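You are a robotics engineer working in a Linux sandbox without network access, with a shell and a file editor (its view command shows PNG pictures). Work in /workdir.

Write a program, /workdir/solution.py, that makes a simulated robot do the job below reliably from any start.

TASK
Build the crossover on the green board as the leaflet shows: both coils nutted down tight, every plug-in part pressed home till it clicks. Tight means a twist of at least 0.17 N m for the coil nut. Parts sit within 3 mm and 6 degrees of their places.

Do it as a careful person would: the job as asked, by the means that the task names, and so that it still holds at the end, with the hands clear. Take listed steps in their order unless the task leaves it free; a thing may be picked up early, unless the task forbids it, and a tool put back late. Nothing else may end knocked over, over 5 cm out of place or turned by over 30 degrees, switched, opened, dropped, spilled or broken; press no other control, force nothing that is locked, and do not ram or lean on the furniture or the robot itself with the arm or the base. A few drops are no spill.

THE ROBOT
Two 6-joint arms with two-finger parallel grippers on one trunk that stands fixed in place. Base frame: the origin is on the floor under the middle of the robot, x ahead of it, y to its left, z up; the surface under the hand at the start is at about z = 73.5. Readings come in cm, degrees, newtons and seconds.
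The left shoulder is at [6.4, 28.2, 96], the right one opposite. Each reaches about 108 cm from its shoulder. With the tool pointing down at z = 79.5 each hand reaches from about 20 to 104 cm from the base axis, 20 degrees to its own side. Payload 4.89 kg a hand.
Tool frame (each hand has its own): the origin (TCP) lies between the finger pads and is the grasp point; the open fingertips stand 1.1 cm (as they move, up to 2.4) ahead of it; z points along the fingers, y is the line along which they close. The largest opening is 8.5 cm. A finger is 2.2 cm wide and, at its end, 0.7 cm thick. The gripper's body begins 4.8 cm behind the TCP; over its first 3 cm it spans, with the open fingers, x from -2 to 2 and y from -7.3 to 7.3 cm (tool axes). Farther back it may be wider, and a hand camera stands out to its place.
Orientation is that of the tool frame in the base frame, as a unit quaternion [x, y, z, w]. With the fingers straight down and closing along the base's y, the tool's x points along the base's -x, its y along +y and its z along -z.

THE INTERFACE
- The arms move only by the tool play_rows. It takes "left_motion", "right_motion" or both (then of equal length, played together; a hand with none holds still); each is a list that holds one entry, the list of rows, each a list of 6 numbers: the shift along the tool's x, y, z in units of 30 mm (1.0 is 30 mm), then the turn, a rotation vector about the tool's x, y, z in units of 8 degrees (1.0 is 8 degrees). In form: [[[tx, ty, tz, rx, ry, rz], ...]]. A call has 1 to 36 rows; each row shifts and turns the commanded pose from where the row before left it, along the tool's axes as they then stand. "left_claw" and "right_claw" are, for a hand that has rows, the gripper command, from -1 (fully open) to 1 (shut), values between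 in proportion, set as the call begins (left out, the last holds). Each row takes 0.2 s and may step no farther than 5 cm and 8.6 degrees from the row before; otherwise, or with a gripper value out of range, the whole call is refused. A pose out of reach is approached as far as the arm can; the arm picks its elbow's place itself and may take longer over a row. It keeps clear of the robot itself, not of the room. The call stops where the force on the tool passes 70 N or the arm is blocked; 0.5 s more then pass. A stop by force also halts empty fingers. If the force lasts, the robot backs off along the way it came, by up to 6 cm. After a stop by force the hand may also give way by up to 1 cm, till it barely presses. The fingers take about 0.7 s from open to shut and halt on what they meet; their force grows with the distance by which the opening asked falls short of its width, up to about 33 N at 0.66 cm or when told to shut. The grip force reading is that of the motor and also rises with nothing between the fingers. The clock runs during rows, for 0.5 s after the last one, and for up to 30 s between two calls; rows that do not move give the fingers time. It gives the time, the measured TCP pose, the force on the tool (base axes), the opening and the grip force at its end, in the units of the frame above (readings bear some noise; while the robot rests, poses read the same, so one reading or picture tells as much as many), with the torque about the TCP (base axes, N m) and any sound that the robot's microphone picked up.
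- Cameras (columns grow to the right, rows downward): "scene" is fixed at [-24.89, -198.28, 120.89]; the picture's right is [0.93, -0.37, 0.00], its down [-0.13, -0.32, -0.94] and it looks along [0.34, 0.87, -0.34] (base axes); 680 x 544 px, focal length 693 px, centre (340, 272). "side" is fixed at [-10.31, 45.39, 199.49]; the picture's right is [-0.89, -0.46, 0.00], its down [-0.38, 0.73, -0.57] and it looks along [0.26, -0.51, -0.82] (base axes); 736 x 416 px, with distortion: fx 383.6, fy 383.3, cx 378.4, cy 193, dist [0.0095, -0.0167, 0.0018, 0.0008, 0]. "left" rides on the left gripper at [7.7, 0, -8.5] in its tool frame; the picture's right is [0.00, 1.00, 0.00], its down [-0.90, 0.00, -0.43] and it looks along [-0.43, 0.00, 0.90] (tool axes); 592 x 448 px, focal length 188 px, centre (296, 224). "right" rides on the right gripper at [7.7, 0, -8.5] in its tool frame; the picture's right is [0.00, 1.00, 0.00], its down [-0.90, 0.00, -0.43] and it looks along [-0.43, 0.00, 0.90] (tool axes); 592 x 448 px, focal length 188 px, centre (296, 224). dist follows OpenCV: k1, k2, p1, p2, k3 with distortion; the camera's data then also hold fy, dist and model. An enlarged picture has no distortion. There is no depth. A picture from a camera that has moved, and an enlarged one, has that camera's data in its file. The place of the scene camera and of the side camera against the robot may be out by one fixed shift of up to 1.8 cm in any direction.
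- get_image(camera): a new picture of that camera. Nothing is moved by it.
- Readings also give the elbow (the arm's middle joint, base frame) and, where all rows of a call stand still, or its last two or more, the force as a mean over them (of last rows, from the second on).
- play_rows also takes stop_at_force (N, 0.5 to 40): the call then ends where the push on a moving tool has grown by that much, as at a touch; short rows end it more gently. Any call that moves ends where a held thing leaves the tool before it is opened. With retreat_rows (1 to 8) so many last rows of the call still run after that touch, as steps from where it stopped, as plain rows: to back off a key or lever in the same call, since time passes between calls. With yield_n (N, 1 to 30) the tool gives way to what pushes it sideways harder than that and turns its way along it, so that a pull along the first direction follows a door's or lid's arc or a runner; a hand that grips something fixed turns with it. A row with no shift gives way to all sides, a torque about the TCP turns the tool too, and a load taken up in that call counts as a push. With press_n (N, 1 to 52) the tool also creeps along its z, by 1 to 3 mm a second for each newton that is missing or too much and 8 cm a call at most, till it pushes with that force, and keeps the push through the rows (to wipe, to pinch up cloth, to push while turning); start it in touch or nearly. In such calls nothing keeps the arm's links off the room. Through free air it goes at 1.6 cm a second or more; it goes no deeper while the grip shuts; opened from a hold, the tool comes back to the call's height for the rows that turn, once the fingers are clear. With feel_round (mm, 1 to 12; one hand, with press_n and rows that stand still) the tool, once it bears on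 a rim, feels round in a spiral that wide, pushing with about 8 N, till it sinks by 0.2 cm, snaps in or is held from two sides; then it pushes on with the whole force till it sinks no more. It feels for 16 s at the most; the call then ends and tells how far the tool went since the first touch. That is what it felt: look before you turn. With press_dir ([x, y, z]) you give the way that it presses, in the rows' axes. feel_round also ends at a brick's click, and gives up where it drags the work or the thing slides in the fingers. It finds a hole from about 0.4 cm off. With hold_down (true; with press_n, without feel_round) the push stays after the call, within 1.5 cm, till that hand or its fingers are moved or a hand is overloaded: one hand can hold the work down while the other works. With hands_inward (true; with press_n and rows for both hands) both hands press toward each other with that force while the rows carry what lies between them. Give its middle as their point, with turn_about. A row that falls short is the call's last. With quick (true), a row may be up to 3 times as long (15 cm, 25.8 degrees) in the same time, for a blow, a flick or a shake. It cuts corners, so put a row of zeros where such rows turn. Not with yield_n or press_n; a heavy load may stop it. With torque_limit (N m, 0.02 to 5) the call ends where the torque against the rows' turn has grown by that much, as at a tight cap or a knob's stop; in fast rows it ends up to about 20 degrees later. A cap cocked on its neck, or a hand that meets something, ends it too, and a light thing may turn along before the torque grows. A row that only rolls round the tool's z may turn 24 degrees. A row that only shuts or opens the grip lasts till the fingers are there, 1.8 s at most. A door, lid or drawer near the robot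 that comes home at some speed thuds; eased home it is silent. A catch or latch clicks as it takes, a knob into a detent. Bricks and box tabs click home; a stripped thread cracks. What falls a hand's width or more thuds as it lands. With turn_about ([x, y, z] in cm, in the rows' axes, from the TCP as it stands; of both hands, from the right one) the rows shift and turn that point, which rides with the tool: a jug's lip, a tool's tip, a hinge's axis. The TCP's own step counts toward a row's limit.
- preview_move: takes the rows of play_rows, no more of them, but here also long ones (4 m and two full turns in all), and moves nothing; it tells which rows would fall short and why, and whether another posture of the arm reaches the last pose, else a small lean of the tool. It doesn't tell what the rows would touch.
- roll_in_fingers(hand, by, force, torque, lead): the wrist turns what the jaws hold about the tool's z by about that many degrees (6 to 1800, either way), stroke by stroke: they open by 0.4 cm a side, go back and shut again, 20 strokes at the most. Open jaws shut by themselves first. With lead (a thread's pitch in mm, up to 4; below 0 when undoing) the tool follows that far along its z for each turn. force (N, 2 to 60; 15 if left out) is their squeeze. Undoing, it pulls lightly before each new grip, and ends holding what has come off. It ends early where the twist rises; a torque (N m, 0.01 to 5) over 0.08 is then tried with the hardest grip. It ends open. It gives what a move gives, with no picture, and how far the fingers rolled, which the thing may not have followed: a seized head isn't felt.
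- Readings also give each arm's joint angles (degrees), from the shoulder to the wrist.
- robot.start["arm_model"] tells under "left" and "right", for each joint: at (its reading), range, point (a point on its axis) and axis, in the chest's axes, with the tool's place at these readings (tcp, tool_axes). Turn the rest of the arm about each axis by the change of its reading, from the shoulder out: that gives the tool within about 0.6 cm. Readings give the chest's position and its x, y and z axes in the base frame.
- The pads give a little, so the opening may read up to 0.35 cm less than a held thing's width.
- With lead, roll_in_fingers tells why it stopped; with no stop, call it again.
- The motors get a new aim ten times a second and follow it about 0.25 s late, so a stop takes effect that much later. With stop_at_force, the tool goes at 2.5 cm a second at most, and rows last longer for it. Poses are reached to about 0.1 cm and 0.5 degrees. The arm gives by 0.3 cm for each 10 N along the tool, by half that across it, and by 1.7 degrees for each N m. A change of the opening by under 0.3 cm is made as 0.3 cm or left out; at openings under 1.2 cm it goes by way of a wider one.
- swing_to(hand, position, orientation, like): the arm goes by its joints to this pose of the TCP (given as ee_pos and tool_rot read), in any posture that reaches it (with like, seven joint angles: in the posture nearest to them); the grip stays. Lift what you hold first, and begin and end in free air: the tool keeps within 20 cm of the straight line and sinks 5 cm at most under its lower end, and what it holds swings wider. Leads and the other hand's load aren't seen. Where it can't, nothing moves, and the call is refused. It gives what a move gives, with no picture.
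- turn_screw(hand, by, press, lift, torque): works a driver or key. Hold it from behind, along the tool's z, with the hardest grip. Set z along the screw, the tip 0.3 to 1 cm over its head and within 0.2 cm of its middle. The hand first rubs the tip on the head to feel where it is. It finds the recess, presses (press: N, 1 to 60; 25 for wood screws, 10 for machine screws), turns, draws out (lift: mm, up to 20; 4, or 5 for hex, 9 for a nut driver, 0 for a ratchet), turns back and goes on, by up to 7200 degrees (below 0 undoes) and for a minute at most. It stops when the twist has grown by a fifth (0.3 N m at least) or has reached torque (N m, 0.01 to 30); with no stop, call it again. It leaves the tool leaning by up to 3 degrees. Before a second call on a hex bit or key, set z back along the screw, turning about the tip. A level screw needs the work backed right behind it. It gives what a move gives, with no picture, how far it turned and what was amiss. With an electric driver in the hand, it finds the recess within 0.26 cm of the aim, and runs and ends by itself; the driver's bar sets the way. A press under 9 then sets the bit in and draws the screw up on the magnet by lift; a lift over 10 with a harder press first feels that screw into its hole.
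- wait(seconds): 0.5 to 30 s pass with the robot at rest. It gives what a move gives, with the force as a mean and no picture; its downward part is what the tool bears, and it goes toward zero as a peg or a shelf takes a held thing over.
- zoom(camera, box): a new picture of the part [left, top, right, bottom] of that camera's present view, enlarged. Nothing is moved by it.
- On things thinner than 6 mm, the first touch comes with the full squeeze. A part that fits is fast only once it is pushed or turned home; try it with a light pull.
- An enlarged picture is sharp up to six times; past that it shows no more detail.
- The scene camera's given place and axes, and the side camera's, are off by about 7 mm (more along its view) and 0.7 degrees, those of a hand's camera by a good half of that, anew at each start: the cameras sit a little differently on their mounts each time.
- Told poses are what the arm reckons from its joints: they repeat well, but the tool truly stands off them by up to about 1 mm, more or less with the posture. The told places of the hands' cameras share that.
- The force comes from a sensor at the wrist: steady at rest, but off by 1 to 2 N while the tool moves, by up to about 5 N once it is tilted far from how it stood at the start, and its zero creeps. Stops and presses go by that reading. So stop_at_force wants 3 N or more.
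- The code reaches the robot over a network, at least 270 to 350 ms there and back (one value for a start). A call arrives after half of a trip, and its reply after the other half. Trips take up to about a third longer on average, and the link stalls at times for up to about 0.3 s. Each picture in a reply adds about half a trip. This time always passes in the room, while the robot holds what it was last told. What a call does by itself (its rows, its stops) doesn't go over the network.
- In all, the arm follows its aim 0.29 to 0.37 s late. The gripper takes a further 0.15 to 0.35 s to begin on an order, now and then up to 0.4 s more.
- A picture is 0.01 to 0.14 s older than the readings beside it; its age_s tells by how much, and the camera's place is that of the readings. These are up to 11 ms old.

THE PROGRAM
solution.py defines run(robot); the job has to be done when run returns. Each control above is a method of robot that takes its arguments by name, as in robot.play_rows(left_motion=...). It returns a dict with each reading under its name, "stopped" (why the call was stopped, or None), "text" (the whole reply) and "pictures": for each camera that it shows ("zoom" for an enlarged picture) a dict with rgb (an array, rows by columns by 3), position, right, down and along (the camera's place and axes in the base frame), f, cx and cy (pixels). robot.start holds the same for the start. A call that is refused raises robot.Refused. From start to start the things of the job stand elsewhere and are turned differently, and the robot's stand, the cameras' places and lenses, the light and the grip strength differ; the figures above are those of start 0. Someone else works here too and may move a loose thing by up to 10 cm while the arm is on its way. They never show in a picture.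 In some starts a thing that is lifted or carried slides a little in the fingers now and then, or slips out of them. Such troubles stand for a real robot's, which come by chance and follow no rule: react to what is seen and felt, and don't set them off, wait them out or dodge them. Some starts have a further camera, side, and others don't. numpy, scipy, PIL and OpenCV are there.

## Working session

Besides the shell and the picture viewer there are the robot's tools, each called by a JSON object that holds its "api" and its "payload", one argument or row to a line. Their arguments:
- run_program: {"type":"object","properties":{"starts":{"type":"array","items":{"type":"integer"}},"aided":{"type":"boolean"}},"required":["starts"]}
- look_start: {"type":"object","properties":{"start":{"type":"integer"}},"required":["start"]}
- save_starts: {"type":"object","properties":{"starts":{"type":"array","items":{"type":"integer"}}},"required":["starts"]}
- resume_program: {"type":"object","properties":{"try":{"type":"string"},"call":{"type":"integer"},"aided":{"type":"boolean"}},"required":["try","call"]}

Start 0 reads:
time_s: 0.0
left_ee_pos: [53.32, 29.86, 105.67]
left_tool_rot: [-0.001, 1.0, 0.0, 0.0]
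left_wrist_force: [0.0, 0.0, 0.0]
left_torque: [0.0, 0.0, 0.0]
left_gripper_width: 8.52
left_grasp_force: 0.0
left_joint angles: [-1.5, -1.7, 0.0, 104.4, 102.7, 90.0, -1.4]
left_elbow: [4.81, 41.28, 138.52]
right_ee_pos: [66.44, -20.96, 104.07]
right_tool_rot: [0.0, 1.0, 0.0, 0.0]
right_wrist_force: [0.0, 0.0, 0.0]
right_torque: [0.0, 0.0, 0.0]
right_gripper_width: 8.52
right_grasp_force: 0.0
right_joint angles: [7.1, 19.5, 0.0, 82.0, 101.5, 90.0, 7.1]
right_elbow: [19.99, -39.6, 136.1]
chest position: [0.0, 0.01, 96.01]
chest axes: [[1.0, 0.0, 0.0], [0.0, 1.0, 0.0], [0.0, 0.0, 1.0]]
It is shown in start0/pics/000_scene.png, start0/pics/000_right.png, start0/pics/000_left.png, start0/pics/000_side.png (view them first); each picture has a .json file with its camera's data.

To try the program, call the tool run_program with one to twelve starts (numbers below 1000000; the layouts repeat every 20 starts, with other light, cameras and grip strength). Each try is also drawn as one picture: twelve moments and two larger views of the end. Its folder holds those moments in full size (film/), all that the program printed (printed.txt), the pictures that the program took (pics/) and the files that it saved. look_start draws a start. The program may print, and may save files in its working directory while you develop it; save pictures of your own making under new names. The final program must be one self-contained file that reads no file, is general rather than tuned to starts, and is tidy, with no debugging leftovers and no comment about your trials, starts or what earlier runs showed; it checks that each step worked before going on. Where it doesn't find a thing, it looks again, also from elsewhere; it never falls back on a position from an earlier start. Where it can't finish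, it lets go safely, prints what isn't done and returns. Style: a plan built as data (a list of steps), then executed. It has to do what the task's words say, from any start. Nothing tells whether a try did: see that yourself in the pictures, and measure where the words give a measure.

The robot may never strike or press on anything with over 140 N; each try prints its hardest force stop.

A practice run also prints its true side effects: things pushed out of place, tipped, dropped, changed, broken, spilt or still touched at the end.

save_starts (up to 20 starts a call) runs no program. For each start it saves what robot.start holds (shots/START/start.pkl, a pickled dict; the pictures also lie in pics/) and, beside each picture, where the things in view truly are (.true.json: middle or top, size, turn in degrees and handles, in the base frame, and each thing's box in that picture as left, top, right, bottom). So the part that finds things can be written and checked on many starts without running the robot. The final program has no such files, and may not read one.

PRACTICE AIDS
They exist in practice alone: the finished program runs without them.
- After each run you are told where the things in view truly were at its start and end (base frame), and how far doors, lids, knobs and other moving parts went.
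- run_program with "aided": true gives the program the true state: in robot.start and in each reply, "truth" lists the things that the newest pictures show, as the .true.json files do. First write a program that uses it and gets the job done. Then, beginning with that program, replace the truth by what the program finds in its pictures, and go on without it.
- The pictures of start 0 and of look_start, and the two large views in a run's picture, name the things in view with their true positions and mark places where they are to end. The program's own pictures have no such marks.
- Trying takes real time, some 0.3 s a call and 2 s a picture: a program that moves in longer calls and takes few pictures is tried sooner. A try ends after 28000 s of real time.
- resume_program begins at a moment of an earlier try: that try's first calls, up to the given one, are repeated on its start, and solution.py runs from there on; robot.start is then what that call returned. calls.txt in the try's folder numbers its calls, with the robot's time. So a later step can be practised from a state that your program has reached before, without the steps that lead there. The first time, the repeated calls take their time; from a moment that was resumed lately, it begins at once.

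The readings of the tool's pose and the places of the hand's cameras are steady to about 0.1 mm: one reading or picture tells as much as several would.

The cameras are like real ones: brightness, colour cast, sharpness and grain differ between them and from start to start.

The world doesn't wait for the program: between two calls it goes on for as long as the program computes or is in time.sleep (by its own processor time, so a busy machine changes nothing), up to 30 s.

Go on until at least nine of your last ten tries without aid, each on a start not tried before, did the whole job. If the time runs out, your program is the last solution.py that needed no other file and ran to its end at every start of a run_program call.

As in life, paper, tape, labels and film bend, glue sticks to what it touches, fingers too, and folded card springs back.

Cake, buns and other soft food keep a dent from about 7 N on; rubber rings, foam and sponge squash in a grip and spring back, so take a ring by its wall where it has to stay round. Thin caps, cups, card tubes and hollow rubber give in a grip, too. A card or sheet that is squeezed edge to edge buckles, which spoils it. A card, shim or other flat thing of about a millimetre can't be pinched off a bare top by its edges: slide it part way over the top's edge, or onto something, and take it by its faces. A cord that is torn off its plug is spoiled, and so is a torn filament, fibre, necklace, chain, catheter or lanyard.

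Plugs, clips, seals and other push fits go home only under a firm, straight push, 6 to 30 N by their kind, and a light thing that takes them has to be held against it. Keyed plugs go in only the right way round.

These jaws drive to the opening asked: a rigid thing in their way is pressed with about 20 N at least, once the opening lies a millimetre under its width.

```bash
cd /workdir; ls -laR . | head -50; cat start0/pics/*.json; nproc; free -g; python3 -c "import cv2, numpy, scipy; print(cv2.__version__, numpy.__version__, scipy.__version__)"
```

```text
.:
total 16
drwxr-xr-x  4 agent agent 4096 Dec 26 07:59 .
drwxr-xr-x 22 root  root  4096 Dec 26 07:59 ..
drwxr-xr-x  2 agent agent 4096 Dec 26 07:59 pics
drwxr-xr-x  3 agent agent 4096 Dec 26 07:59 start0

./pics:
total 8
drwxr-xr-x 2 agent agent 4096 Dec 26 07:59 .
drwxr-xr-x 4 agent agent 4096 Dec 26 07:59 ..

./start0:
total 12
drwxr-xr-x 3 agent agent 4096 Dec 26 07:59 .
drwxr-xr-x 4 agent agent 4096 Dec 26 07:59 ..
drwxr-xr-x 2 agent agent 4096 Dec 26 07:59 pics

./start0/pics:
total 1828
drwxr-xr-x 2 agent agent   4096 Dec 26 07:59 .
drwxr-xr-x 3 agent agent   4096 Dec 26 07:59 ..
-rw-r--r-- 1 agent agent    187 Jan  1  1970 000_left.json
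-rw-r--r-- 1 agent agent 376952 Jan  1  1970 000_left.png
-rw-r--r-- 1 agent agent    190 Jan  1  1970 000_right.json
-rw-r--r-- 1 agent agent 373994 Jan  1  1970 000_right.png
-rw-r--r-- 1 agent agent    199 Jan  1  1970 000_scene.json
-rw-r--r-- 1 agent agent 598716 Jan  1  1970 000_scene.png
-rw-r--r-- 1 agent agent    276 Jan  1  1970 000_side.json
-rw-r--r-- 1 agent agent 486769 Jan  1  1970 000_side.png
{"position": [45.71, 29.74, 114.09], "right": [-0.0015, 1.0, 0.0003], "down": [0.9028, 0.0011, 0.43], "along": [0.43, 0.001, -0.9028], "f": 188.1, "cx": 296.0, "cy": 224.0, "age_s": 0.03}{"position": [58.84, -21.02, 112.5], "right": [0.001, 1.0, 0.0], "down": [0.9026, -0.0008, 0.4305], "along": [0.4305, -0.0004, -0.9026], "f": 188.1, "cx": 296.0, "cy": 224.0, "age_s": 0.044}{"position": [-24.89, -198.28, 120.89], "right": [0.9305, -0.3663, 0.0], "down": [-0.1261, -0.3204, -0.9389], "along": [0.3439, 0.8736, -0.3443], "f": 693.3, "cx": 340.0, "cy": 272.0, "age_s": 0.046}{"position": [-10.31, 45.39, 199.49], "right": [-0.8886, -0.4587, 0.0], "down": [-0.3772, 0.7306, -0.5691], "along": [0.2611, -0.5057, -0.8223], "f": 383.6, "cx": 378.4, "cy": 193.0, "fy": 383.3, "dist": [0.0095, -0.0167, 0.0018, 0.0008, 0], "model": "radial", "age_s": 0.087}2
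               total        used        free      shared  buff/cache   available
Mem:               3           0           3           0           0           3
Swap:              0           0           0
4.12.0 2.3.5 1.16.1
```

View /workdir/start0/pics/000_scene.png

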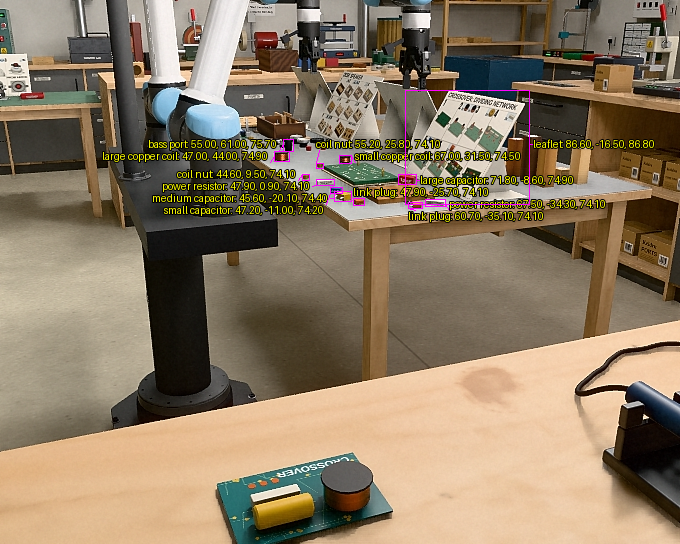

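View /workdir/start0/pics/000_right.png

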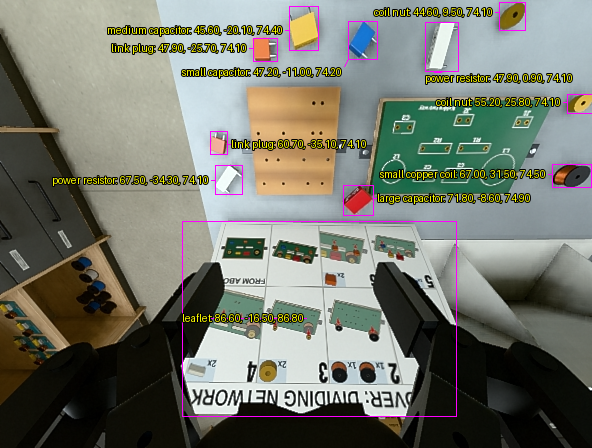

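View /workdir/start0/pics/000_left.png

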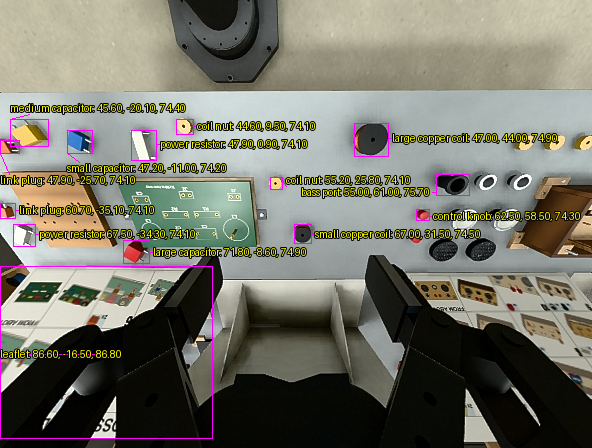

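View /workdir/start0/pics/000_side.png

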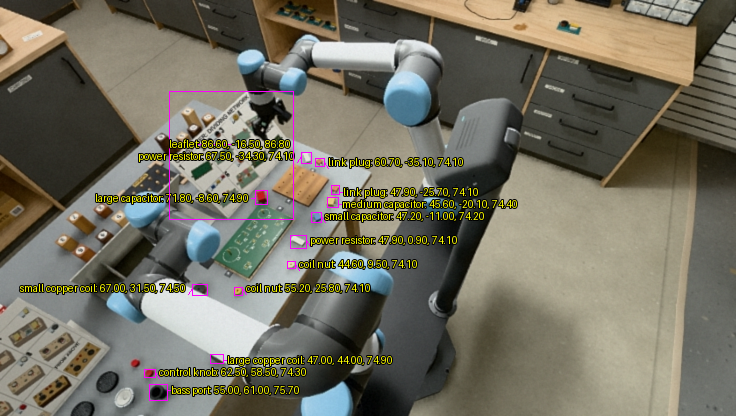

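{"api": "save_starts", "payload": {
  "starts": [0,1,2,3,4,5,6,7,8,9,10,11,12,13,14,15,16,17,18,19]
}}

```text
shots/0: start.pkl, pics/000_scene.true.json, pics/000_right.true.json, pics/000_left.true.json, pics/000_side.true.json
shots/1: start.pkl, pics/000_scene.true.json, pics/000_right.true.json, pics/000_left.true.json, pics/000_side.true.json
shots/2: start.pkl, pics/000_scene.true.json, pics/000_right.true.json, pics/000_left.true.json, pics/000_side.true.json
shots/3: start.pkl, pics/000_scene.true.json, pics/000_right.true.json, pics/000_left.true.json, pics/000_side.true.json
shots/4: start.pkl, pics/000_scene.true.json, pics/000_right.true.json, pics/000_left.true.json, pics/000_side.true.json
shots/5: start.pkl, pics/000_scene.true.json, pics/000_right.true.json, pics/000_left.true.json, pics/000_side.true.json
shots/6: start.pkl, pics/000_scene.true.json, pics/000_right.true.json, pics/000_left.true.json, pics/000_side.true.json
shots/7: start.pkl, pics/000_scene.true.json, pics/000_right.true.json, pics/000_left.true.json, pics/000_side.true.json
shots/8: start.pkl, pics/000_scene.true.json, pics/000_right.true.json, pics/000_left.true.json, pics/000_side.true.json
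shots/9: start.pkl, pics/000_scene.true.json, pics/000_right.true.json, pics/000_left.true.json, pics/000_side.true.json
shots/10: start.pkl, pics/000_scene.true.json, pics/000_right.true.json, pics/000_left.true.json, pics/000_side.true.json
shots/11: start.pkl, pics/000_scene.true.json, pics/000_right.true.json, pics/000_left.true.json, pics/000_side.true.json
shots/12: start.pkl, pics/000_scene.true.json, pics/000_right.true.json, pics/000_left.true.json, pics/000_side.true.json
shots/13: start.pkl, pics/000_scene.true.json, pics/000_right.true.json, pics/000_left.true.json, pics/000_side.true.json
shots/14: start.pkl, pics/000_scene.true.json, pics/000_right.true.json, pics/000_left.true.json, pics/000_side.true.json
shots/15: start.pkl, pics/000_scene.true.json, pics/000_right.true.json, pics/000_left.true.json, pics/000_side.true.json
shots/16: start.pkl, pics/000_scene.true.json, pics/000_right.true.json, pics/000_left.true.json, pics/000_side.true.json
shots/17: start.pkl, pics/000_scene.true.json, pics/000_right.true.json, pics/000_left.true.json, pics/000_side.true.json
shots/18: start.pkl, pics/000_scene.true.json, pics/000_right.true.json, pics/000_left.true.json, pics/000_side.true.json
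shots/19: start.pkl, pics/000_scene.true.json, pics/000_right.true.json, pics/000_left.true.json, pics/000_side.true.json
```

```bash
cd /workdir; ls shots/0 shots/0/pics; cat shots/0/pics/000_right.true.json; echo; python3 -c "
import pickle
d=pickle.load(open('shots/0/start.pkl','rb'))
for k,v in d.items():
    if k=='pictures':
        for c,p in v.items(): print(c,{a:(b if a!='rgb' else b.shape) for a,b in p.items()})
    else: print(k,repr(v)[:2500])
"
```

```text
shots/0:
pics
start.pkl

shots/0/pics:
000_left.json
000_left.png
000_left.true.json
000_right.json
000_right.png
000_right.true.json
000_scene.json
000_scene.png
000_scene.true.json
000_side.json
000_side.png
000_side.true.json
{"time_s": 0.0, "things": [{"name": "large copper coil", "centre": [47.0, 44.0, 74.9], "size": [5.4, 5.4, 2.8], "yaw": 177.0, "tilt": 0, "foot_top_z": [73.5, 76.3]}, {"name": "small copper coil", "centre": [67.0, 31.5, 74.5], "size": [4.0, 4.0, 2.0], "yaw": -60.0, "tilt": 0, "foot_top_z": [73.5, 75.5], "box": [552, 164, 591, 187]}, {"name": "large capacitor", "centre": [71.8, -8.6, 74.9], "size": [4.6, 2.4, 4.2], "yaw": -42.0, "tilt": 90, "foot_top_z": [73.5, 76.4], "box": [343, 185, 373, 215]}, {"name": "medium capacitor", "centre": [45.6, -20.1, 74.4], "size": [3.6, 1.8, 3.7], "yaw": 107.0, "tilt": 90, "foot_top_z": [73.5, 75.3], "box": [289, 6, 318, 50]}, {"name": "small capacitor", "centre": [47.2, -11.0, 74.2], "size": [3.0, 1.5, 3.3], "yaw": -33.0, "tilt": 90, "foot_top_z": [73.5, 75.0], "box": [348, 21, 377, 59]}, {"name": "power resistor", "centre": [67.5, -34.3, 74.1], "size": [5.2, 1.3, 3.0], "yaw": -40.0, "tilt": 90, "foot_top_z": [73.5, 74.8], "box": [215, 165, 242, 194]}, {"name": "power resistor", "centre": [47.9, 0.9, 74.1], "size": [5.2, 1.3, 3.0], "yaw": -1.0, "tilt":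 90, "foot_top_z": [73.5, 74.8], "box": [425, 22, 458, 71]}, {"name": "link plug", "centre": [60.7, -35.1, 74.1], "size": [2.4, 1.3, 3.4], "yaw": 71.0, "tilt": 90, "foot_top_z": [73.5, 74.8], "box": [210, 131, 227, 154]}, {"name": "link plug", "centre": [47.9, -25.7, 74.1], "size": [2.4, 1.3, 3.4], "yaw": 0.0, "tilt": 90, "foot_top_z": [73.5, 74.8], "box": [253, 38, 277, 61]}, {"name": "coil nut", "centre": [44.6, 9.5, 74.1], "size": [2.5, 2.5, 1.3], "yaw": -161.0, "tilt": 0, "foot_top_z": [73.5, 74.8], "box": [499, 2, 525, 30]}, {"name": "coil nut", "centre": [55.2, 25.8, 74.1], "size": [2.5, 2.5, 1.3], "yaw": -25.0, "tilt": 0, "foot_top_z": [73.5, 74.8], "box": [567, 94, 592, 113]}, {"name": "leaflet", "centre": [86.6, -16.5, 86.8], "size": [42.0, 19.3, 26.5], "yaw": -91.0, "tilt": 0, "foot_top_z": [73.5, 100.0], "box": [182, 221, 456, 416]}, {"name": "bass port", "centre": [55.0, 61.0, 75.7], "size": [3.9, 3.9, 4.4], "yaw": -90.0, "tilt": 0, "foot_top_z": [73.5, 77.9]}, {"name": "control knob", "centre": [62.5, 58.5, 74.3], "size": [2.1, 2.1, 1.6], "yaw": -90.0, "tilt": 0, "foot_top_z": [73.5, 75.1]}]}
stopped None
text 'time_s: 0.0\nleft_ee_pos: [53.32, 29.86, 105.67]\nleft_tool_rot: [-0.001, 1.0, 0.0, 0.0]\nleft_wrist_force: [0.0, 0.0, 0.0]\nleft_torque: [0.0, 0.0, 0.0]\nleft_gripper_width: 8.52\nleft_grasp_force: 0.0\nleft_joint angles: [-1.5, -1.7, 0.0, 104.4, 102.7, 90.0, -1.4]\nleft_elbow: [4.81, 41.28, 138.52]\nright_ee_pos: [66.44, -20.96, 104.07]\nright_tool_rot: [0.0, 1.0, 0.0, 0.0]\nright_wrist_force: [0.0, 0.0, 0.0]\nright_torque: [0.0, 0.0, 0.0]\nright_gripper_width: 8.52\nright_grasp_force: 0.0\nright_joint angles: [7.1, 19.5, 0.0, 82.0, 101.5, 90.0, 7.1]\nright_elbow: [19.99, -39.6, 136.1]\nchest position: [0.0, 0.01, 96.01]\nchest axes: [[1.0, 0.0, 0.0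], [0.0, 1.0, 0.0], [0.0, 0.0, 1.0]]'
time_s 0.0
left_ee_pos [53.32, 29.86, 105.67]
left_tool_rot [-0.001, 1.0, 0.0, 0.0]
left_wrist_force [0.0, 0.0, 0.0]
left_torque [0.0, 0.0, 0.0]
left_gripper_width 8.52
left_grasp_force 0.0
left_joint angles [-1.5, -1.7, 0.0, 104.4, 102.7, 90.0, -1.4]
left_elbow [4.81, 41.28, 138.52]
right_ee_pos [66.44, -20.96, 104.07]
right_tool_rot [0.0, 1.0, 0.0, 0.0]
right_wrist_force [0.0, 0.0, 0.0]
right_torque [0.0, 0.0, 0.0]
right_gripper_width 8.52
right_grasp_force 0.0
right_joint angles [7.1, 19.5, 0.0, 82.0, 101.5, 90.0, 7.1]
right_elbow [19.99, -39.6, 136.1]
chest position [0.0, 0.01, 96.01]
chest axes [[1.0, 0.0, 0.0], [0.0, 1.0, 0.0], [0.0, 0.0, 1.0]]
scene {'position': array([ -24.89, -198.28,  120.89]), 'right': array([ 0.9305, -0.3663,  0.    ]), 'down': array([-0.1261, -0.3204, -0.9389]), 'along': array([ 0.3439,  0.8736, -0.3443]), 'f': 693.3, 'cx': 340.0, 'cy': 272.0, 'age_s': 0.046, 'rgb': (544, 680, 3)}
right {'position': array([ 58.84, -21.02, 112.5 ]), 'right': array([0.001, 1.   , 0.   ]), 'down': array([ 9.026e-01, -8.000e-04,  4.305e-01]), 'along': array([ 4.305e-01, -4.000e-04, -9.026e-01]), 'f': 188.1, 'cx': 296.0, 'cy': 224.0, 'age_s': 0.044, 'rgb': (448, 592, 3)}
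left {'position': array([ 45.71,  29.74, 114.09]), 'right': array([-1.5e-03,  1.0e+00,  3.0e-04]), 'down': array([0.9028, 0.0011, 0.43  ]), 'along': array([ 0.43  ,  0.001 , -0.9028]), 'f': 188.1, 'cx': 296.0, 'cy': 224.0, 'age_s': 0.03, 'rgb': (448, 592, 3)}
side {'position': array([-10.31,  45.39, 199.49]), 'right': array([-0.8886, -0.4587,  0.    ]), 'down': array([-0.3772,  0.7306, -0.5691]), 'along': array([ 0.2611, -0.5057, -0.8223]), 'f': 383.6, 'cx': 378.4, 'cy': 193.0, 'fy': 383.3, 'dist': array([ 0.0095, -0.0167,  0.0018,  0.0008,  0.    ]), 'model': 'radial', 'age_s': 0.087, 'rgb': (416, 736, 3)}
arm_model {'left': {'at': [-1.5, -1.69, 0.0, 104.39, 102.68, 90.03, -1.42], 'range': [[-170.0, 170.0], [-95.0, 112.0], [0.0, 0.0], [2.0, 164.0], [-66.0, 273.0], [-170.0, 170.0], [-175.0, 175.0]], 'point': [[6.0, 42.0, 0.0], [6.36, 28.2, 0.0], [6.36, 28.2, 0.0], [4.76, 41.27, 42.48], [42.99, 42.27, 33.86], [43.32, 29.57, 33.86], [53.32, 29.84, 23.86]], 'axis': [[0.0, 0.0, -1.0], [-0.0262, 0.9997, 0.0], [0.0, 0.0, 0.0], [-0.0262, 0.9997, 0.0], [0.0262, -0.9997, 0.0], [0.9997, 0.0262, -0.0003], [0.0003, -0.0005, 1.0]], 'slides': [False, False, False, False, False, False, False], 'tcp': [53.31, 29.85, 9.65], 'tool_axes': [[-1.0, -0.0014, 0.0003], [-0.0014, 1.0, 0.0005], [-0.0003, 0.0005, -1.0]]}, 'right': {'at': [7.1, 19.45, 0.0, 82.01, 101.5, 89.98, 7.15], 'range': [[-170.0, 170.0], [-95.0, 112.0], [0.0, 0.0], [2.0, 164.0], [-66.0, 273.0], [-170.0, 170.0], [-175.0, 175.0]], 'point': [[6.0, -42.0, 0.0], [4.3, -28.31, 0.0], [4.3, -28.31, 0.0], [19.96, -39.56, 40.07], [58.08, -34.81, 32.28], [56.51, -22.21, 32.28], [66.44, -20.97, 22.29]], 'axis': [[0.0, 0.0, 1.0], [-0.1235, 0.9923, 0.0], [0.0, 0.0, 0.0], [-0.1235, 0.9923, 0.0], [0.1235, -0.9923, 0.0], [-0.9923, -0.1235, -0.0006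], [0.0005, 0.0004, -1.0]], 'slides': [False, False, False, False, False, False, False], 'tcp': [66.45, -20.96, 8.08], 'tool_axes': [[-1.0, 0.0009, -0.0005], [0.0009, 1.0, 0.0004], [0.0005, 0.0004, -1.0]]}}
```

```bash
cd /workdir; python3 -c "
import json,glob,pickle
for s in range(20):
    th={}
    d=pickle.load(open(f'shots/{s}/start.pkl','rb'))
    t=json.load(open(f'shots/{s}/pics/000_right.true.json'))['things']
    print(s, list(d['pictures']), d['left_ee_pos'], d['right_ee_pos'], d['chest position'])
    if s<6:
      for x in t: print('   ',x['name'],x['centre'],x['size'],x['yaw'],x['tilt'],x['foot_top_z'])
"
```

```text
0 ['scene', 'right', 'left', 'side'] [53.32, 29.86, 105.67] [66.44, -20.96, 104.07] [0.0, 0.01, 96.01]
    large copper coil [47.0, 44.0, 74.9] [5.4, 5.4, 2.8] 177.0 0 [73.5, 76.3]
    small copper coil [67.0, 31.5, 74.5] [4.0, 4.0, 2.0] -60.0 0 [73.5, 75.5]
    large capacitor [71.8, -8.6, 74.9] [4.6, 2.4, 4.2] -42.0 90 [73.5, 76.4]
    medium capacitor [45.6, -20.1, 74.4] [3.6, 1.8, 3.7] 107.0 90 [73.5, 75.3]
    small capacitor [47.2, -11.0, 74.2] [3.0, 1.5, 3.3] -33.0 90 [73.5, 75.0]
    power resistor [67.5, -34.3, 74.1] [5.2, 1.3, 3.0] -40.0 90 [73.5, 74.8]
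    power resistor [47.9, 0.9, 74.1] [5.2, 1.3, 3.0] -1.0 90 [73.5, 74.8]
    link plug [60.7, -35.1, 74.1] [2.4, 1.3, 3.4] 71.0 90 [73.5, 74.8]
    link plug [47.9, -25.7, 74.1] [2.4, 1.3, 3.4] 0.0 90 [73.5, 74.8]
    coil nut [44.6, 9.5, 74.1] [2.5, 2.5, 1.3] -161.0 0 [73.5, 74.8]
    coil nut [55.2, 25.8, 74.1] [2.5, 2.5, 1.3] -25.0 0 [73.5, 74.8]
    leaflet [86.6, -16.5, 86.8] [42.0, 19.3, 26.5] -91.0 0 [73.5, 100.0]
    bass port [55.0, 61.0, 75.7] [3.9, 3.9, 4.4] -90.0 0 [73.5, 77.9]
    control knob [62.5, 58.5, 74.3] [2.1, 2.1, 1.6] -90.0 0 [73.5, 75.1]
1 ['scene', 'right', 'left', 'side'] [55.45, 8.22, 102.49] [65.53, -35.35, 108.19] [-0.01, -0.02, 95.99]
    large copper coil [51.7, 27.2, 74.9] [5.4, 5.4, 2.8] 116.0 0 [73.5, 76.3]
    small copper coil [59.0, 18.6, 74.5] [4.0, 4.0, 2.0] -99.0 0 [73.5, 75.5]
    large capacitor [38.1, -19.1, 74.7] [4.6, 2.4, 4.2] 39.0 90 [73.5, 75.9]
    medium capacitor [52.8, -46.9, 74.4] [3.6, 1.8, 3.7] 62.0 90 [73.5, 75.3]
    small capacitor [37.5, -10.2, 74.2] [3.0, 1.5, 3.3] -116.0 90 [73.5, 75.0]
    power resistor [40.7, 2.4, 74.1] [5.2, 1.3, 3.0] 74.0 90 [73.5, 74.8]
    power resistor [53.3, -22.0, 74.7] [5.2, 1.3, 3.0] -176.0 113 [73.5, 75.9]
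    link plug [62.9, -35.9, 74.1] [2.4, 1.3, 3.4] -124.0 90 [73.5, 74.8]
    link plug [41.9, -44.0, 74.1] [2.4, 1.3, 3.4] 27.0 90 [73.5, 74.8]
    coil nut [66.8, 5.8, 74.1] [2.5, 2.5, 1.3] -40.0 0 [73.5, 74.8]
    coil nut [47.5, 15.6, 74.1] [2.5, 2.5, 1.3] -140.0 0 [73.5, 74.8]
    leaflet [77.7, -26.9, 86.8] [42.0, 19.3, 26.5] -86.0 0 [73.5, 100.0]
    diffuser chart [81.1, 18.0, 86.8] [42.0, 19.3, 26.5] 90.0 0 [73.5, 100.0]
    oak diffuser block [99.5, -36.5, 80.0] [4.0, 4.0, 13.0] 85.0 0 [73.5, 86.5]
    walnut diffuser block [99.5, -28.5, 80.5] [4.0, 4.0, 14.0] 92.0 0 [73.5, 87.5]
2 ['scene', 'right', 'left', 'side'] [55.3, 8.85, 104.34] [63.11, -31.55, 103.36] [0.01, -0.0, 96.02]
    large copper coil [58.7, 40.7, 74.9] [5.4, 5.4, 2.8] 57.0 0 [73.5, 76.3]
    small copper coil [59.4, 28.1, 74.5] [4.0, 4.0, 2.0] -35.0 0 [73.5, 75.5]
    large capacitor [37.7, -14.9, 74.7] [4.6, 2.4, 4.2] -69.0 90 [73.5, 75.9]
    medium capacitor [36.4, -5.4, 74.4] [3.6, 1.8, 3.7] 138.0 90 [73.5, 75.3]
    small capacitor [34.6, -22.5, 74.2] [3.0, 1.5, 3.3] 110.0 90 [73.5, 75.0]
    power resistor [50.2, -15.0, 74.2] [5.2, 1.3, 3.0] -8.0 83 [73.4, 75.1]
    power resistor [39.7, -35.5, 74.1] [5.2, 1.3, 3.0] -126.0 90 [73.5, 74.8]
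    link plug [62.2, -3.2, 74.1] [2.4, 1.3, 3.4] 170.0 90 [73.5, 74.8]
    link plug [56.0, -39.1, 74.1] [2.4, 1.3, 3.4] 2.0 90 [73.5, 74.8]
    coil nut [41.3, 21.3, 74.1] [2.5, 2.5, 1.3] -1.0 0 [73.5, 74.8]
    coil nut [59.1, 19.6, 74.1] [2.5, 2.5, 1.3] 79.0 0 [73.5, 74.8]
    leaflet [77.6, -21.5, 86.8] [42.0, 19.3, 26.5] -96.0 0 [73.5, 100.0]
    diffuser chart [81.1, 23.0, 86.8] [42.0, 19.3, 26.5] 90.0 0 [73.5, 100.0]
    oak diffuser block [99.5, -31.5, 80.0] [4.0, 4.0, 13.0] 85.0 0 [73.5, 86.5]
    walnut diffuser block [99.5, -23.5, 80.5] [4.0, 4.0, 14.0] 92.0 0 [73.5, 87.5]
3 ['scene', 'right', 'left', 'side'] [54.97, 11.06, 99.4] [55.55, -40.7, 109.81] [0.01, 0.01, 95.99]
    large copper coil [50.2, 19.4, 74.9] [5.4, 5.4, 2.8] -73.0 0 [73.5, 76.3]
    small copper coil [52.6, 36.8, 74.5] [4.0, 4.0, 2.0] 82.0 0 [73.5, 75.5]
    large capacitor [45.2, -8.8, 74.7] [4.6, 2.4, 4.2] 31.0 90 [73.5, 75.9]
    medium capacitor [60.3, -16.1, 75.5] [3.6, 1.8, 3.7] -164.0 162 [73.5, 77.6]
    small capacitor [45.9, -33.8, 74.2] [3.0, 1.5, 3.3] -36.0 90 [73.5, 75.0]
    power resistor [45.6, -18.4, 74.1] [5.2, 1.3, 3.0] 75.0 90 [73.5, 74.8]
    power resistor [72.3, -33.4, 74.1] [5.2, 1.3, 3.0] -115.0 90 [73.5, 74.8]
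    link plug [73.2, -9.2, 74.1] [2.4, 1.3, 3.4] -5.0 90 [73.5, 74.8]
    link plug [51.1, -19.0, 74.1] [2.4, 1.3, 3.4] 7.0 90 [73.5, 74.8]
    coil nut [69.8, 32.6, 74.1] [2.5, 2.5, 1.3] -82.0 0 [73.5, 74.8]
    coil nut [51.4, 10.3, 74.1] [2.5, 2.5, 1.3] -85.0 0 [73.5, 74.8]
    diffuser chart [91.1, 23.0, 86.8] [42.0, 19.3, 26.5] 90.0 0 [73.5, 100.0]
4 ['scene', 'right', 'left', 'side'] [50.26, 33.19, 99.27] [53.26, -17.42, 109.32] [0.01, -0.0, 96.0]
    large copper coil [73.2, 27.0, 74.9] [5.4, 5.4, 2.8] 157.0 0 [73.5, 76.3]
    small copper coil [81.8, 31.5, 74.5] [4.0, 4.0, 2.0] -74.0 0 [73.5, 75.5]
    large capacitor [51.2, -9.0, 74.7] [4.6, 2.4, 4.2] -159.0 90 [73.5, 75.9]
    medium capacitor [62.8, -34.3, 74.4] [3.6, 1.8, 3.7] -38.0 90 [73.5, 75.3]
    small capacitor [71.0, -11.5, 75.1] [3.0, 1.5, 3.3] 48.0 180 [73.5, 76.8]
    power resistor [51.0, -17.6, 74.1] [5.2, 1.3, 3.0] -28.0 90 [73.5, 74.8]
    power resistor [58.0, -7.5, 74.1] [5.2, 1.3, 3.0] -69.0 90 [73.5, 74.8]
    link plug [77.8, 2.3, 74.1] [2.4, 1.3, 3.4] 96.0 90 [73.5, 74.8]
    link plug [52.9, -1.7, 74.1] [2.4, 1.3, 3.4] -3.0 90 [73.5, 74.8]
    coil nut [58.3, 25.8, 74.1] [2.5, 2.5, 1.3] -148.0 0 [73.5, 74.8]
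    coil nut [71.8, 37.4, 74.1] [2.5, 2.5, 1.3] 2.0 0 [73.5, 74.8]
    bass port [60.0, 61.0, 75.7] [3.9, 3.9, 4.4] -90.0 0 [73.5, 77.9]
    control knob [67.5, 58.5, 74.3] [2.1, 2.1, 1.6] -90.0 0 [73.5, 75.1]
    control knob [73.5, 58.5, 74.3] [2.1, 2.1, 1.6] -90.0 0 [73.5, 75.1]
    small tweeter [60.0, 69.0, 74.7] [3.3, 3.3, 2.5] -90.0 0 [73.5, 76.0]
    full range driver [68.0, 66.5, 75.1] [5.1, 5.1, 3.1] -90.0 0 [73.5, 76.6]
5 ['scene', 'right', 'left', 'side'] [55.23, 9.47, 105.01] [51.92, -44.73, 104.94] [-0.0, 0.01, 96.01]
    large copper coil [52.3, 4.7, 74.9] [5.4, 5.4, 2.8] 38.0 0 [73.5, 76.3]
    small copper coil [58.6, 22.8, 74.5] [4.0, 4.0, 2.0] -51.0 0 [73.5, 75.5]
    large capacitor [75.3, -44.3, 74.7] [4.6, 2.4, 4.2] 162.0 90 [73.5, 75.9]
    medium capacitor [61.1, -42.3, 74.4] [3.6, 1.8, 3.7] -158.0 90 [73.5, 75.3]
    small capacitor [49.0, -28.6, 74.2] [3.0, 1.5, 3.3] -39.0 90 [73.5, 75.0]
    power resistor [53.8, -8.5, 74.1] [5.2, 1.3, 3.0] -101.0 90 [73.5, 74.8]
    power resistor [53.1, -37.5, 74.1] [5.2, 1.3, 3.0] 88.0 90 [73.5, 74.8]
    link plug [71.0, -20.0, 74.1] [2.4, 1.3, 3.4] -123.0 90 [73.5, 74.8]
    link plug [76.5, -22.5, 74.1] [2.4, 1.3, 3.4] -36.0 90 [73.5, 74.8]
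    coil nut [79.6, 3.4, 74.1] [2.5, 2.5, 1.3] 120.0 0 [73.5, 74.8]
    coil nut [65.3, 23.3, 74.1] [2.5, 2.5, 1.3] -4.0 0 [73.5, 74.8]
6 ['scene', 'right', 'left', 'side'] [61.2, 10.41, 103.43] [64.42, -46.68, 102.14] [0.0, 0.0, 96.0]
7 ['scene', 'right', 'left', 'side'] [60.9, 33.09, 103.36] [58.02, -21.07, 106.85] [0.01, -0.0, 95.99]
8 ['scene', 'right', 'left', 'side'] [61.73, 29.94, 104.39] [62.6, -17.14, 102.86] [-0.0, 0.01, 95.99]
9 ['scene', 'right', 'left', 'side'] [54.28, 13.78, 109.22] [52.12, -20.56, 102.38] [-0.0, -0.0, 96.01]
10 ['scene', 'right', 'left', 'side'] [56.01, 25.63, 107.38] [59.3, -32.29, 102.47] [0.0, 0.0, 96.01]
11 ['scene', 'right', 'left', 'side'] [51.44, 22.28, 109.72] [68.73, -21.11, 102.05] [0.01, -0.0, 96.0]
12 ['scene', 'right', 'left', 'side'] [52.37, 27.96, 103.43] [65.8, -21.3, 99.6] [0.0, -0.02, 96.0]
13 ['scene', 'right', 'left', 'side'] [59.13, 30.09, 103.01] [63.39, -32.73, 105.97] [-0.01, 0.0, 96.0]
14 ['scene', 'right', 'left', 'side'] [52.75, 18.94, 101.99] [56.21, -21.01, 109.64] [0.01, -0.01, 96.0]
15 ['scene', 'right', 'left', 'side'] [52.35, 20.03, 107.63] [64.35, -36.65, 101.84] [-0.0, 0.0, 96.01]
16 ['scene', 'right', 'left', 'side'] [57.24, 19.3, 106.55] [56.01, -31.63, 106.45] [0.01, -0.01, 95.99]
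17 ['scene', 'right', 'left', 'side'] [56.34, 26.16, 105.01] [51.93, -21.13, 104.75] [0.01, 0.0, 96.0]
18 ['scene', 'right', 'left', 'side'] [65.12, 31.52, 102.93] [52.43, -19.82, 107.7] [0.0, -0.0, 96.0]
19 ['scene', 'right', 'left', 'side'] [54.98, 10.93, 101.21] [55.58, -53.84, 99.3] [-0.0, -0.01, 95.99]
```

```bash
cd /workdir; mkdir -p v; python3 -c "
import pickle,cv2,numpy as np
ims=[]
for s in range(1,7):
    d=pickle.load(open(f'shots/{s}/start.pkl','rb'))
    ims.append(np.hstack([d['pictures']['right']['rgb'][:330],d['pictures']['left']['rgb'][:330]]))
cv2.imwrite('v/a.png',np.vstack(ims[:4])[:,:,::-1])
"
```

```text
(no output)
```

View /workdir/v/a.png

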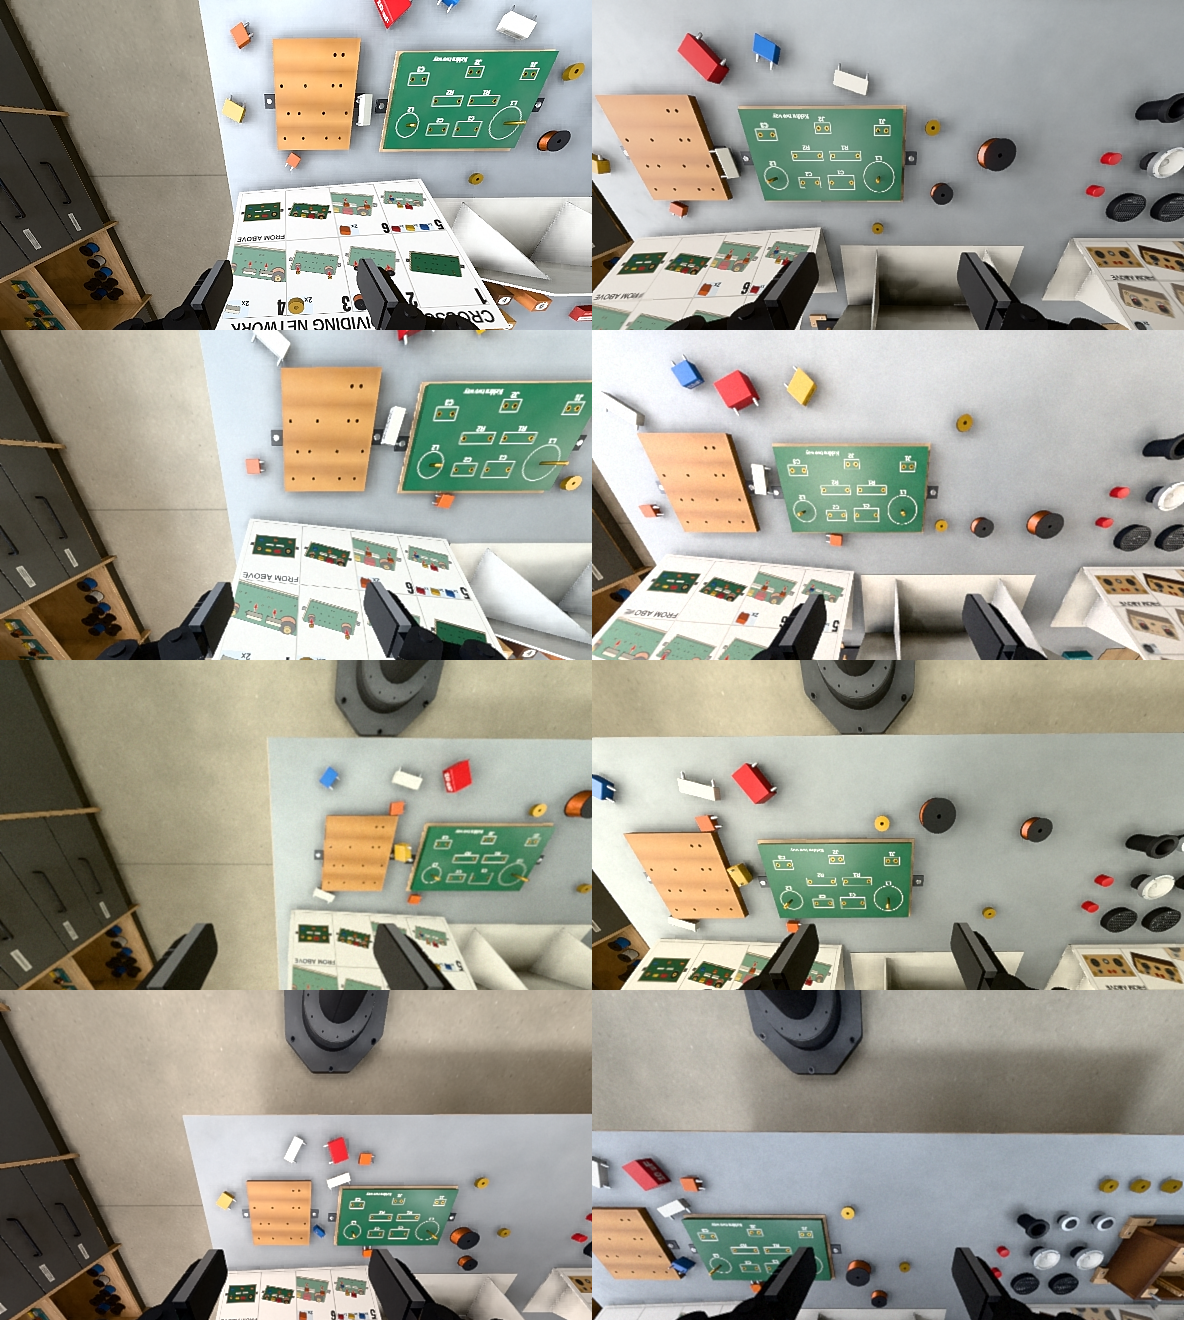

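```bash
cd /workdir; python3 -c "
import json,glob,pickle
names=set()
for s in range(20):
    t=json.load(open(f'shots/{s}/pics/000_right.true.json'))['things']
    o=[]
    for x in t:
        names.add(x['name'])
        if any(k in x['name'] for k in ['capac','resis','link']):
            if x['tilt']!=90 or abs(x['foot_top_z'][1]-x['foot_top_z'][0]-x['size'][1])>0.15: o.append((x['name'],x['centre'],x['yaw'],x['tilt'],x['foot_top_z']))
        elif 'coil' in x['name'] and x['tilt']!=0: o.append((x['name'],x['centre'],x['yaw'],x['tilt'],x['foot_top_z']))
    lf=[ (x['centre'],x['yaw']) for x in t if x['name']=='leaflet']
    print(s,lf,o)
print(names)
import numpy as np
for k in ['copper','nut','capac','resis','link']:
    P=np.array([x['centre'] for s in range(20) for x in json.load(open(f'shots/{s}/pics/000_right.true.json'))['things'] if k in x['name']])
    print(k,P.min(0),P.max(0))
"
cat > solution.py <<'EOF'
import numpy as np
from scipy.spatial.transform import Rotation as R
import cv2

def run(robot):
    s = robot.start
    # look at the leaflet with the right hand tilted
    Rd = R.from_quat([0,1,0,0])
    Rt = R.from_euler('y', -35, degrees=True)*Rd
    r = robot.swing_to(hand='right', position=[66,-16.5,100], orientation=list(Rt.as_quat()))
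    print(r['text'])
    r = robot.get_image(camera='right')
    print(r['text'])
    for box in ([148,60,444,284],[180,100,300,190],[290,100,410,190],[180,180,300,270],[290,180,410,270]):
        r = robot.zoom(camera='right', box=box)
        print(r['text'], {k:(v if k!='rgb' else v.shape) for k,v in r['pictures']['zoom'].items()})
    r = robot.zoom(camera='side', box=[165,85,300,225])
    r = robot.zoom(camera='scene', box=[400,85,535,200])
EOF
```

```text
0 [([86.6, -16.5, 86.8], -91.0)] [('large capacitor', [71.8, -8.6, 74.9], -42.0, 90, [73.5, 76.4])]
1 [([77.7, -26.9, 86.8], -86.0)] [('power resistor', [53.3, -22.0, 74.7], -176.0, 113, [73.5, 75.9])]
2 [([77.6, -21.5, 86.8], -96.0)] [('power resistor', [50.2, -15.0, 74.2], -8.0, 83, [73.4, 75.1])]
3 [] [('medium capacitor', [60.3, -16.1, 75.5], -164.0, 162, [73.5, 77.6])]
4 [] [('small capacitor', [71.0, -11.5, 75.1], 48.0, 180, [73.5, 76.8])]
5 [] []
6 [([81.8, -31.2, 86.8], -93.0)] [('large capacitor', [41.4, -17.4, 74.8], 68.0, 82, [73.4, 76.3])]
7 [] [('link plug', [69.1, -3.9, 74.5], 98.0, 101, [73.5, 75.5])]
8 [([98.9, -21.7, 86.8], -84.0)] [('link plug', [71.1, -16.7, 74.5], 85.0, 90, [73.5, 75.6])]
9 [([85.0, -15.7, 86.8], -89.0)] [('small capacitor', [57.6, -10.0, 74.6], -43.0, 91, [73.8, 75.5])]
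10 [([92.2, -21.8, 86.8], -87.0)] [('power resistor', [76.5, -11.1, 74.5], 73.0, 104, [73.5, 75.5])]
11 [([96.2, -12.6, 86.8], -93.0)] []
12 [([97.2, -22.1, 86.8], -91.0)] []
13 [([85.9, -22.0, 86.8], -90.0)] [('medium capacitor', [72.4, -9.8, 74.6], 15.0, 92, [73.5, 75.8])]
14 [] []
15 [([96.1, -27.0, 86.8], -86.0)] [('small capacitor', [68.7, -20.4, 74.3], -12.0, 82, [73.4, 75.3]), ('power resistor', [56.9, -3.0, 74.3], 59.0, 85, [73.4, 75.2])]
16 [] [('large capacitor', [57.1, -5.0, 75.0], -148.0, 96, [73.5, 76.5]), ('power resistor', [59.3, -17.2, 74.6], -47.0, 108, [73.5, 75.7]), ('power resistor', [68.7, -20.7, 74.3], -175.0, 78, [73.3, 75.2])]
17 [] []
18 [] [('small capacitor', [62.9, 0.3, 74.5], 5.0, 89, [73.5, 75.5]), ('power resistor', [62.0, 6.9, 74.4], -172.0, 91, [73.5, 75.3])]
19 [([89.7, -32.1, 86.8], -84.0)] []
{'large capacitor', 'link plug', 'control knob', 'small tweeter', 'full range driver', 'power resistor', 'small capacitor', 'small copper coil', 'medium capacitor', 'bass port', 'diffuser chart', 'coil nut', 'leaflet', 'walnut diffuser block', 'oak diffuser block', 'large copper coil'}
copper [46.  -9.8 74.5] [83.3 48.5 74.9]
nut [ 37.  -33.5  74.1] [99.5 49.6 80.5]
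capac [ 34.6 -46.9  74.2] [84.   7.2 75.5]
resis [ 39.7 -50.6  74.1] [83.2  6.9 74.7]
link [ 34.7 -44.   74.1] [82.6 14.3 74.5]
```

{"api": "run_program", "payload": {
  "starts": [0],
  "aided": true
}}

```text
start 0: the program ran to its end; ended at 7 s after 9 calls; force stops 0; side effects: none; picture: runs/002_start0/film.png
truly, at the start (base frame, cm): large copper coil middle [47.0, 44.0, 74.9], turned 177.0 degrees; small copper coil middle [67.0, 31.5, 74.5], turned -60.0 degrees; large capacitor middle [71.8, -8.6, 74.9], turned -42.0 degrees; medium capacitor middle [45.6, -20.1, 74.4], turned 107.0 degrees; small capacitor middle [47.2, -11.0, 74.2], turned -33.0 degrees; power resistor middle [67.5, -34.3, 74.1], turned -40.0 degrees; power resistor middle [47.9, 0.9, 74.1], turned -1.0 degrees; link plug middle [60.7, -35.1, 74.1], turned 71.0 degrees; link plug middle [47.9, -25.7, 74.1], turned 0.0 degrees; coil nut middle [44.6, 9.5, 74.1], turned -161.0 degrees; coil nut middle [55.2, 25.8, 74.1], turned -25.0 degrees; leaflet middle [86.6, -16.5, 86.8], turned -91.0 degrees; bass port middle [55.0, 61.0, 75.7], turned -90.0 degrees; control knob middle [62.5, 58.5, 74.3], turned -90.0 degrees
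truly, at the end (base frame, cm): large copper coil middle [47.0, 44.0, 74.9], turned 177.0 degrees; small copper coil middle [67.0, 31.5, 74.5], turned -60.0 degrees; large capacitor middle [71.8, -8.6, 74.9], turned -42.0 degrees; medium capacitor middle [45.6, -20.1, 74.4], turned 107.0 degrees; small capacitor middle [47.2, -11.0, 74.2], turned -33.0 degrees; power resistor middle [67.5, -34.3, 74.1], turned -40.0 degrees; power resistor middle [47.9, 0.9, 74.1], turned -1.0 degrees; link plug middle [60.7, -35.1, 74.1], turned 71.0 degrees; link plug middle [47.9, -25.7, 74.1], turned 0.0 degrees; coil nut middle [44.6, 9.5, 74.1], turned -161.0 degrees; coil nut middle [55.2, 25.8, 74.1], turned -25.0 degrees; leaflet middle [86.6, -16.5, 86.8], turned -91.0 degrees; bass port middle [55.0, 61.0, 75.7], turned -90.0 degrees; control knob middle [62.5, 58.5, 74.3], turned -90.0 degrees
time_s: 2.2
left_ee_pos: [53.32, 29.85, 105.66]
left_tool_rot: [-0.001, 1.0, 0.0, 0.0]
left_wrist_force: [0.0, 0.1, -0.3]
left_torque: [-0.01, -0.01, 0.0]
left_gripper_width: 8.52
left_grasp_force: 0.0
left_joint angles: [-1.5, -1.7, 0.0, 104.4, 102.7, 90.0, -1.4]
left_elbow: [4.81, 41.28, 138.52]
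right_ee_pos: [65.99, -16.48, 100.04]
right_tool_rot: [-0.002, 0.954, 0.0, 0.301]
right_wrist_force: [-0.7, -1.3, 2.6]
right_torque: [0.14, 0.11, 0.12]
right_gripper_width: 8.52
right_grasp_force: 0.0
right_joint angles: [14.2, 14.8, 0.0, 110.9, 159.8, 98.1, 11.5]
right_elbow: [16.28, -38.7, 137.09]
chest position: [0.0, 0.01, 96.01]
chest axes: [[1.0, 0.0, 0.0], [0.0, 1.0, 0.0], [0.0, 0.0, 1.0]]
taken
2.00 times; it has an f, cx and cy of its own {'position': array([ 54.96, -16.58, 102.53]), 'right': array([-0.0033,  1.    , -0.0026]), 'down': array([0.4938, 0.0039, 0.8695]), 'along': array([ 0.8696,  0.0016, -0.4938]), 'f': 376.1, 'cx': 296.0, 'cy': 328.0, 'age_s': 0.023, 'rgb': (448, 592, 3)}
4.93 times; it has an f, cx and cy of its own {'position': array([ 54.96, -16.58, 102.53]), 'right': array([-0.0033,  1.    , -0.0026]), 'down': array([0.4938, 0.0039, 0.8695]), 'along': array([ 0.8696,  0.0016, -0.4938]), 'f': 927.7, 'cx': 572.3, 'cy': 613.7, 'age_s': 0.019, 'rgb': (448, 592, 3)}
4.93 times; it has an f, cx and cy of its own {'position': array([ 54.96, -16.58, 102.53]), 'right': array([-0.0033,  1.    , -0.0026]), 'down': array([0.4938, 0.0039, 0.8695]), 'along': array([ 0.8696,  0.0016, -0.4938]), 'f': 927.7, 'cx': 29.6, 'cy': 613.7, 'age_s': 0.031, 'rgb': (448, 592, 3)}
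4.93 times; it has an f, cx and cy of its own {'position': array([ 54.96, -16.58, 102.53]), 'right': array([-0.0033,  1.    , -0.0026]), 'down': array([0.4938, 0.0039, 0.8695]), 'along': array([ 0.8696,  0.0016, -0.4938]), 'f': 927.7, 'cx': 572.3, 'cy': 219.1, 'age_s': 0.017, 'rgb': (448, 592, 3)}
4.93 times; it has an f, cx and cy of its own {'position': array([ 54.96, -16.58, 102.53]), 'right': array([-0.0033,  1.    , -0.0026]), 'down': array([0.4938, 0.0039, 0.8696]), 'along': array([ 0.8697,  0.0016, -0.4938]), 'f': 927.7, 'cx': 29.6, 'cy': 219.1, 'age_s': 0.046, 'rgb': (448, 592, 3)}
```

```bash
cd /workdir; ls runs/002_start0 runs/002_start0/pics; cat runs/002_start0/calls.txt; python3 -c "
import cv2,glob,numpy as np
f=sorted(glob.glob('runs/002_start0/pics/*zoom*.png'))
print(f)
im=[cv2.imread(x) for x in f]
im=[cv2.rotate(i,cv2.ROTATE_180) for i in im[:5]]
cv2.imwrite('v/a.png',np.vstack([np.hstack([im[4],im[3]]),np.hstack([im[2],im[1]])]))
"
```

```text
runs/002_start0:
calls.txt
film
film.png
pics
printed.txt
solution.py

runs/002_start0/pics:
000_left.json
000_left.png
000_right.json
000_right.png
000_scene.json
000_scene.png
000_side.json
000_side.png
002_right.json
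002_right.png
003_zoom.json
003_zoom.png
004_zoom.json
004_zoom.png
005_zoom.json
005_zoom.png
006_zoom.json
006_zoom.png
007_zoom.json
007_zoom.png
009_zoom.json
009_zoom.png
010_zoom.json
010_zoom.png
1 2.2 s swing_to
2 2.6 s get_image
3 3.2 s zoom
4 3.8 s zoom
5 4.4 s zoom
6 4.9 s zoom
7 5.5 s zoom
8 6.0 s zoom
9 6.5 s zoom
['runs/002_start0/pics/003_zoom.png', 'runs/002_start0/pics/004_zoom.png', 'runs/002_start0/pics/005_zoom.png', 'runs/002_start0/pics/006_zoom.png', 'runs/002_start0/pics/007_zoom.png', 'runs/002_start0/pics/009_zoom.png', 'runs/002_start0/pics/010_zoom.png']
```

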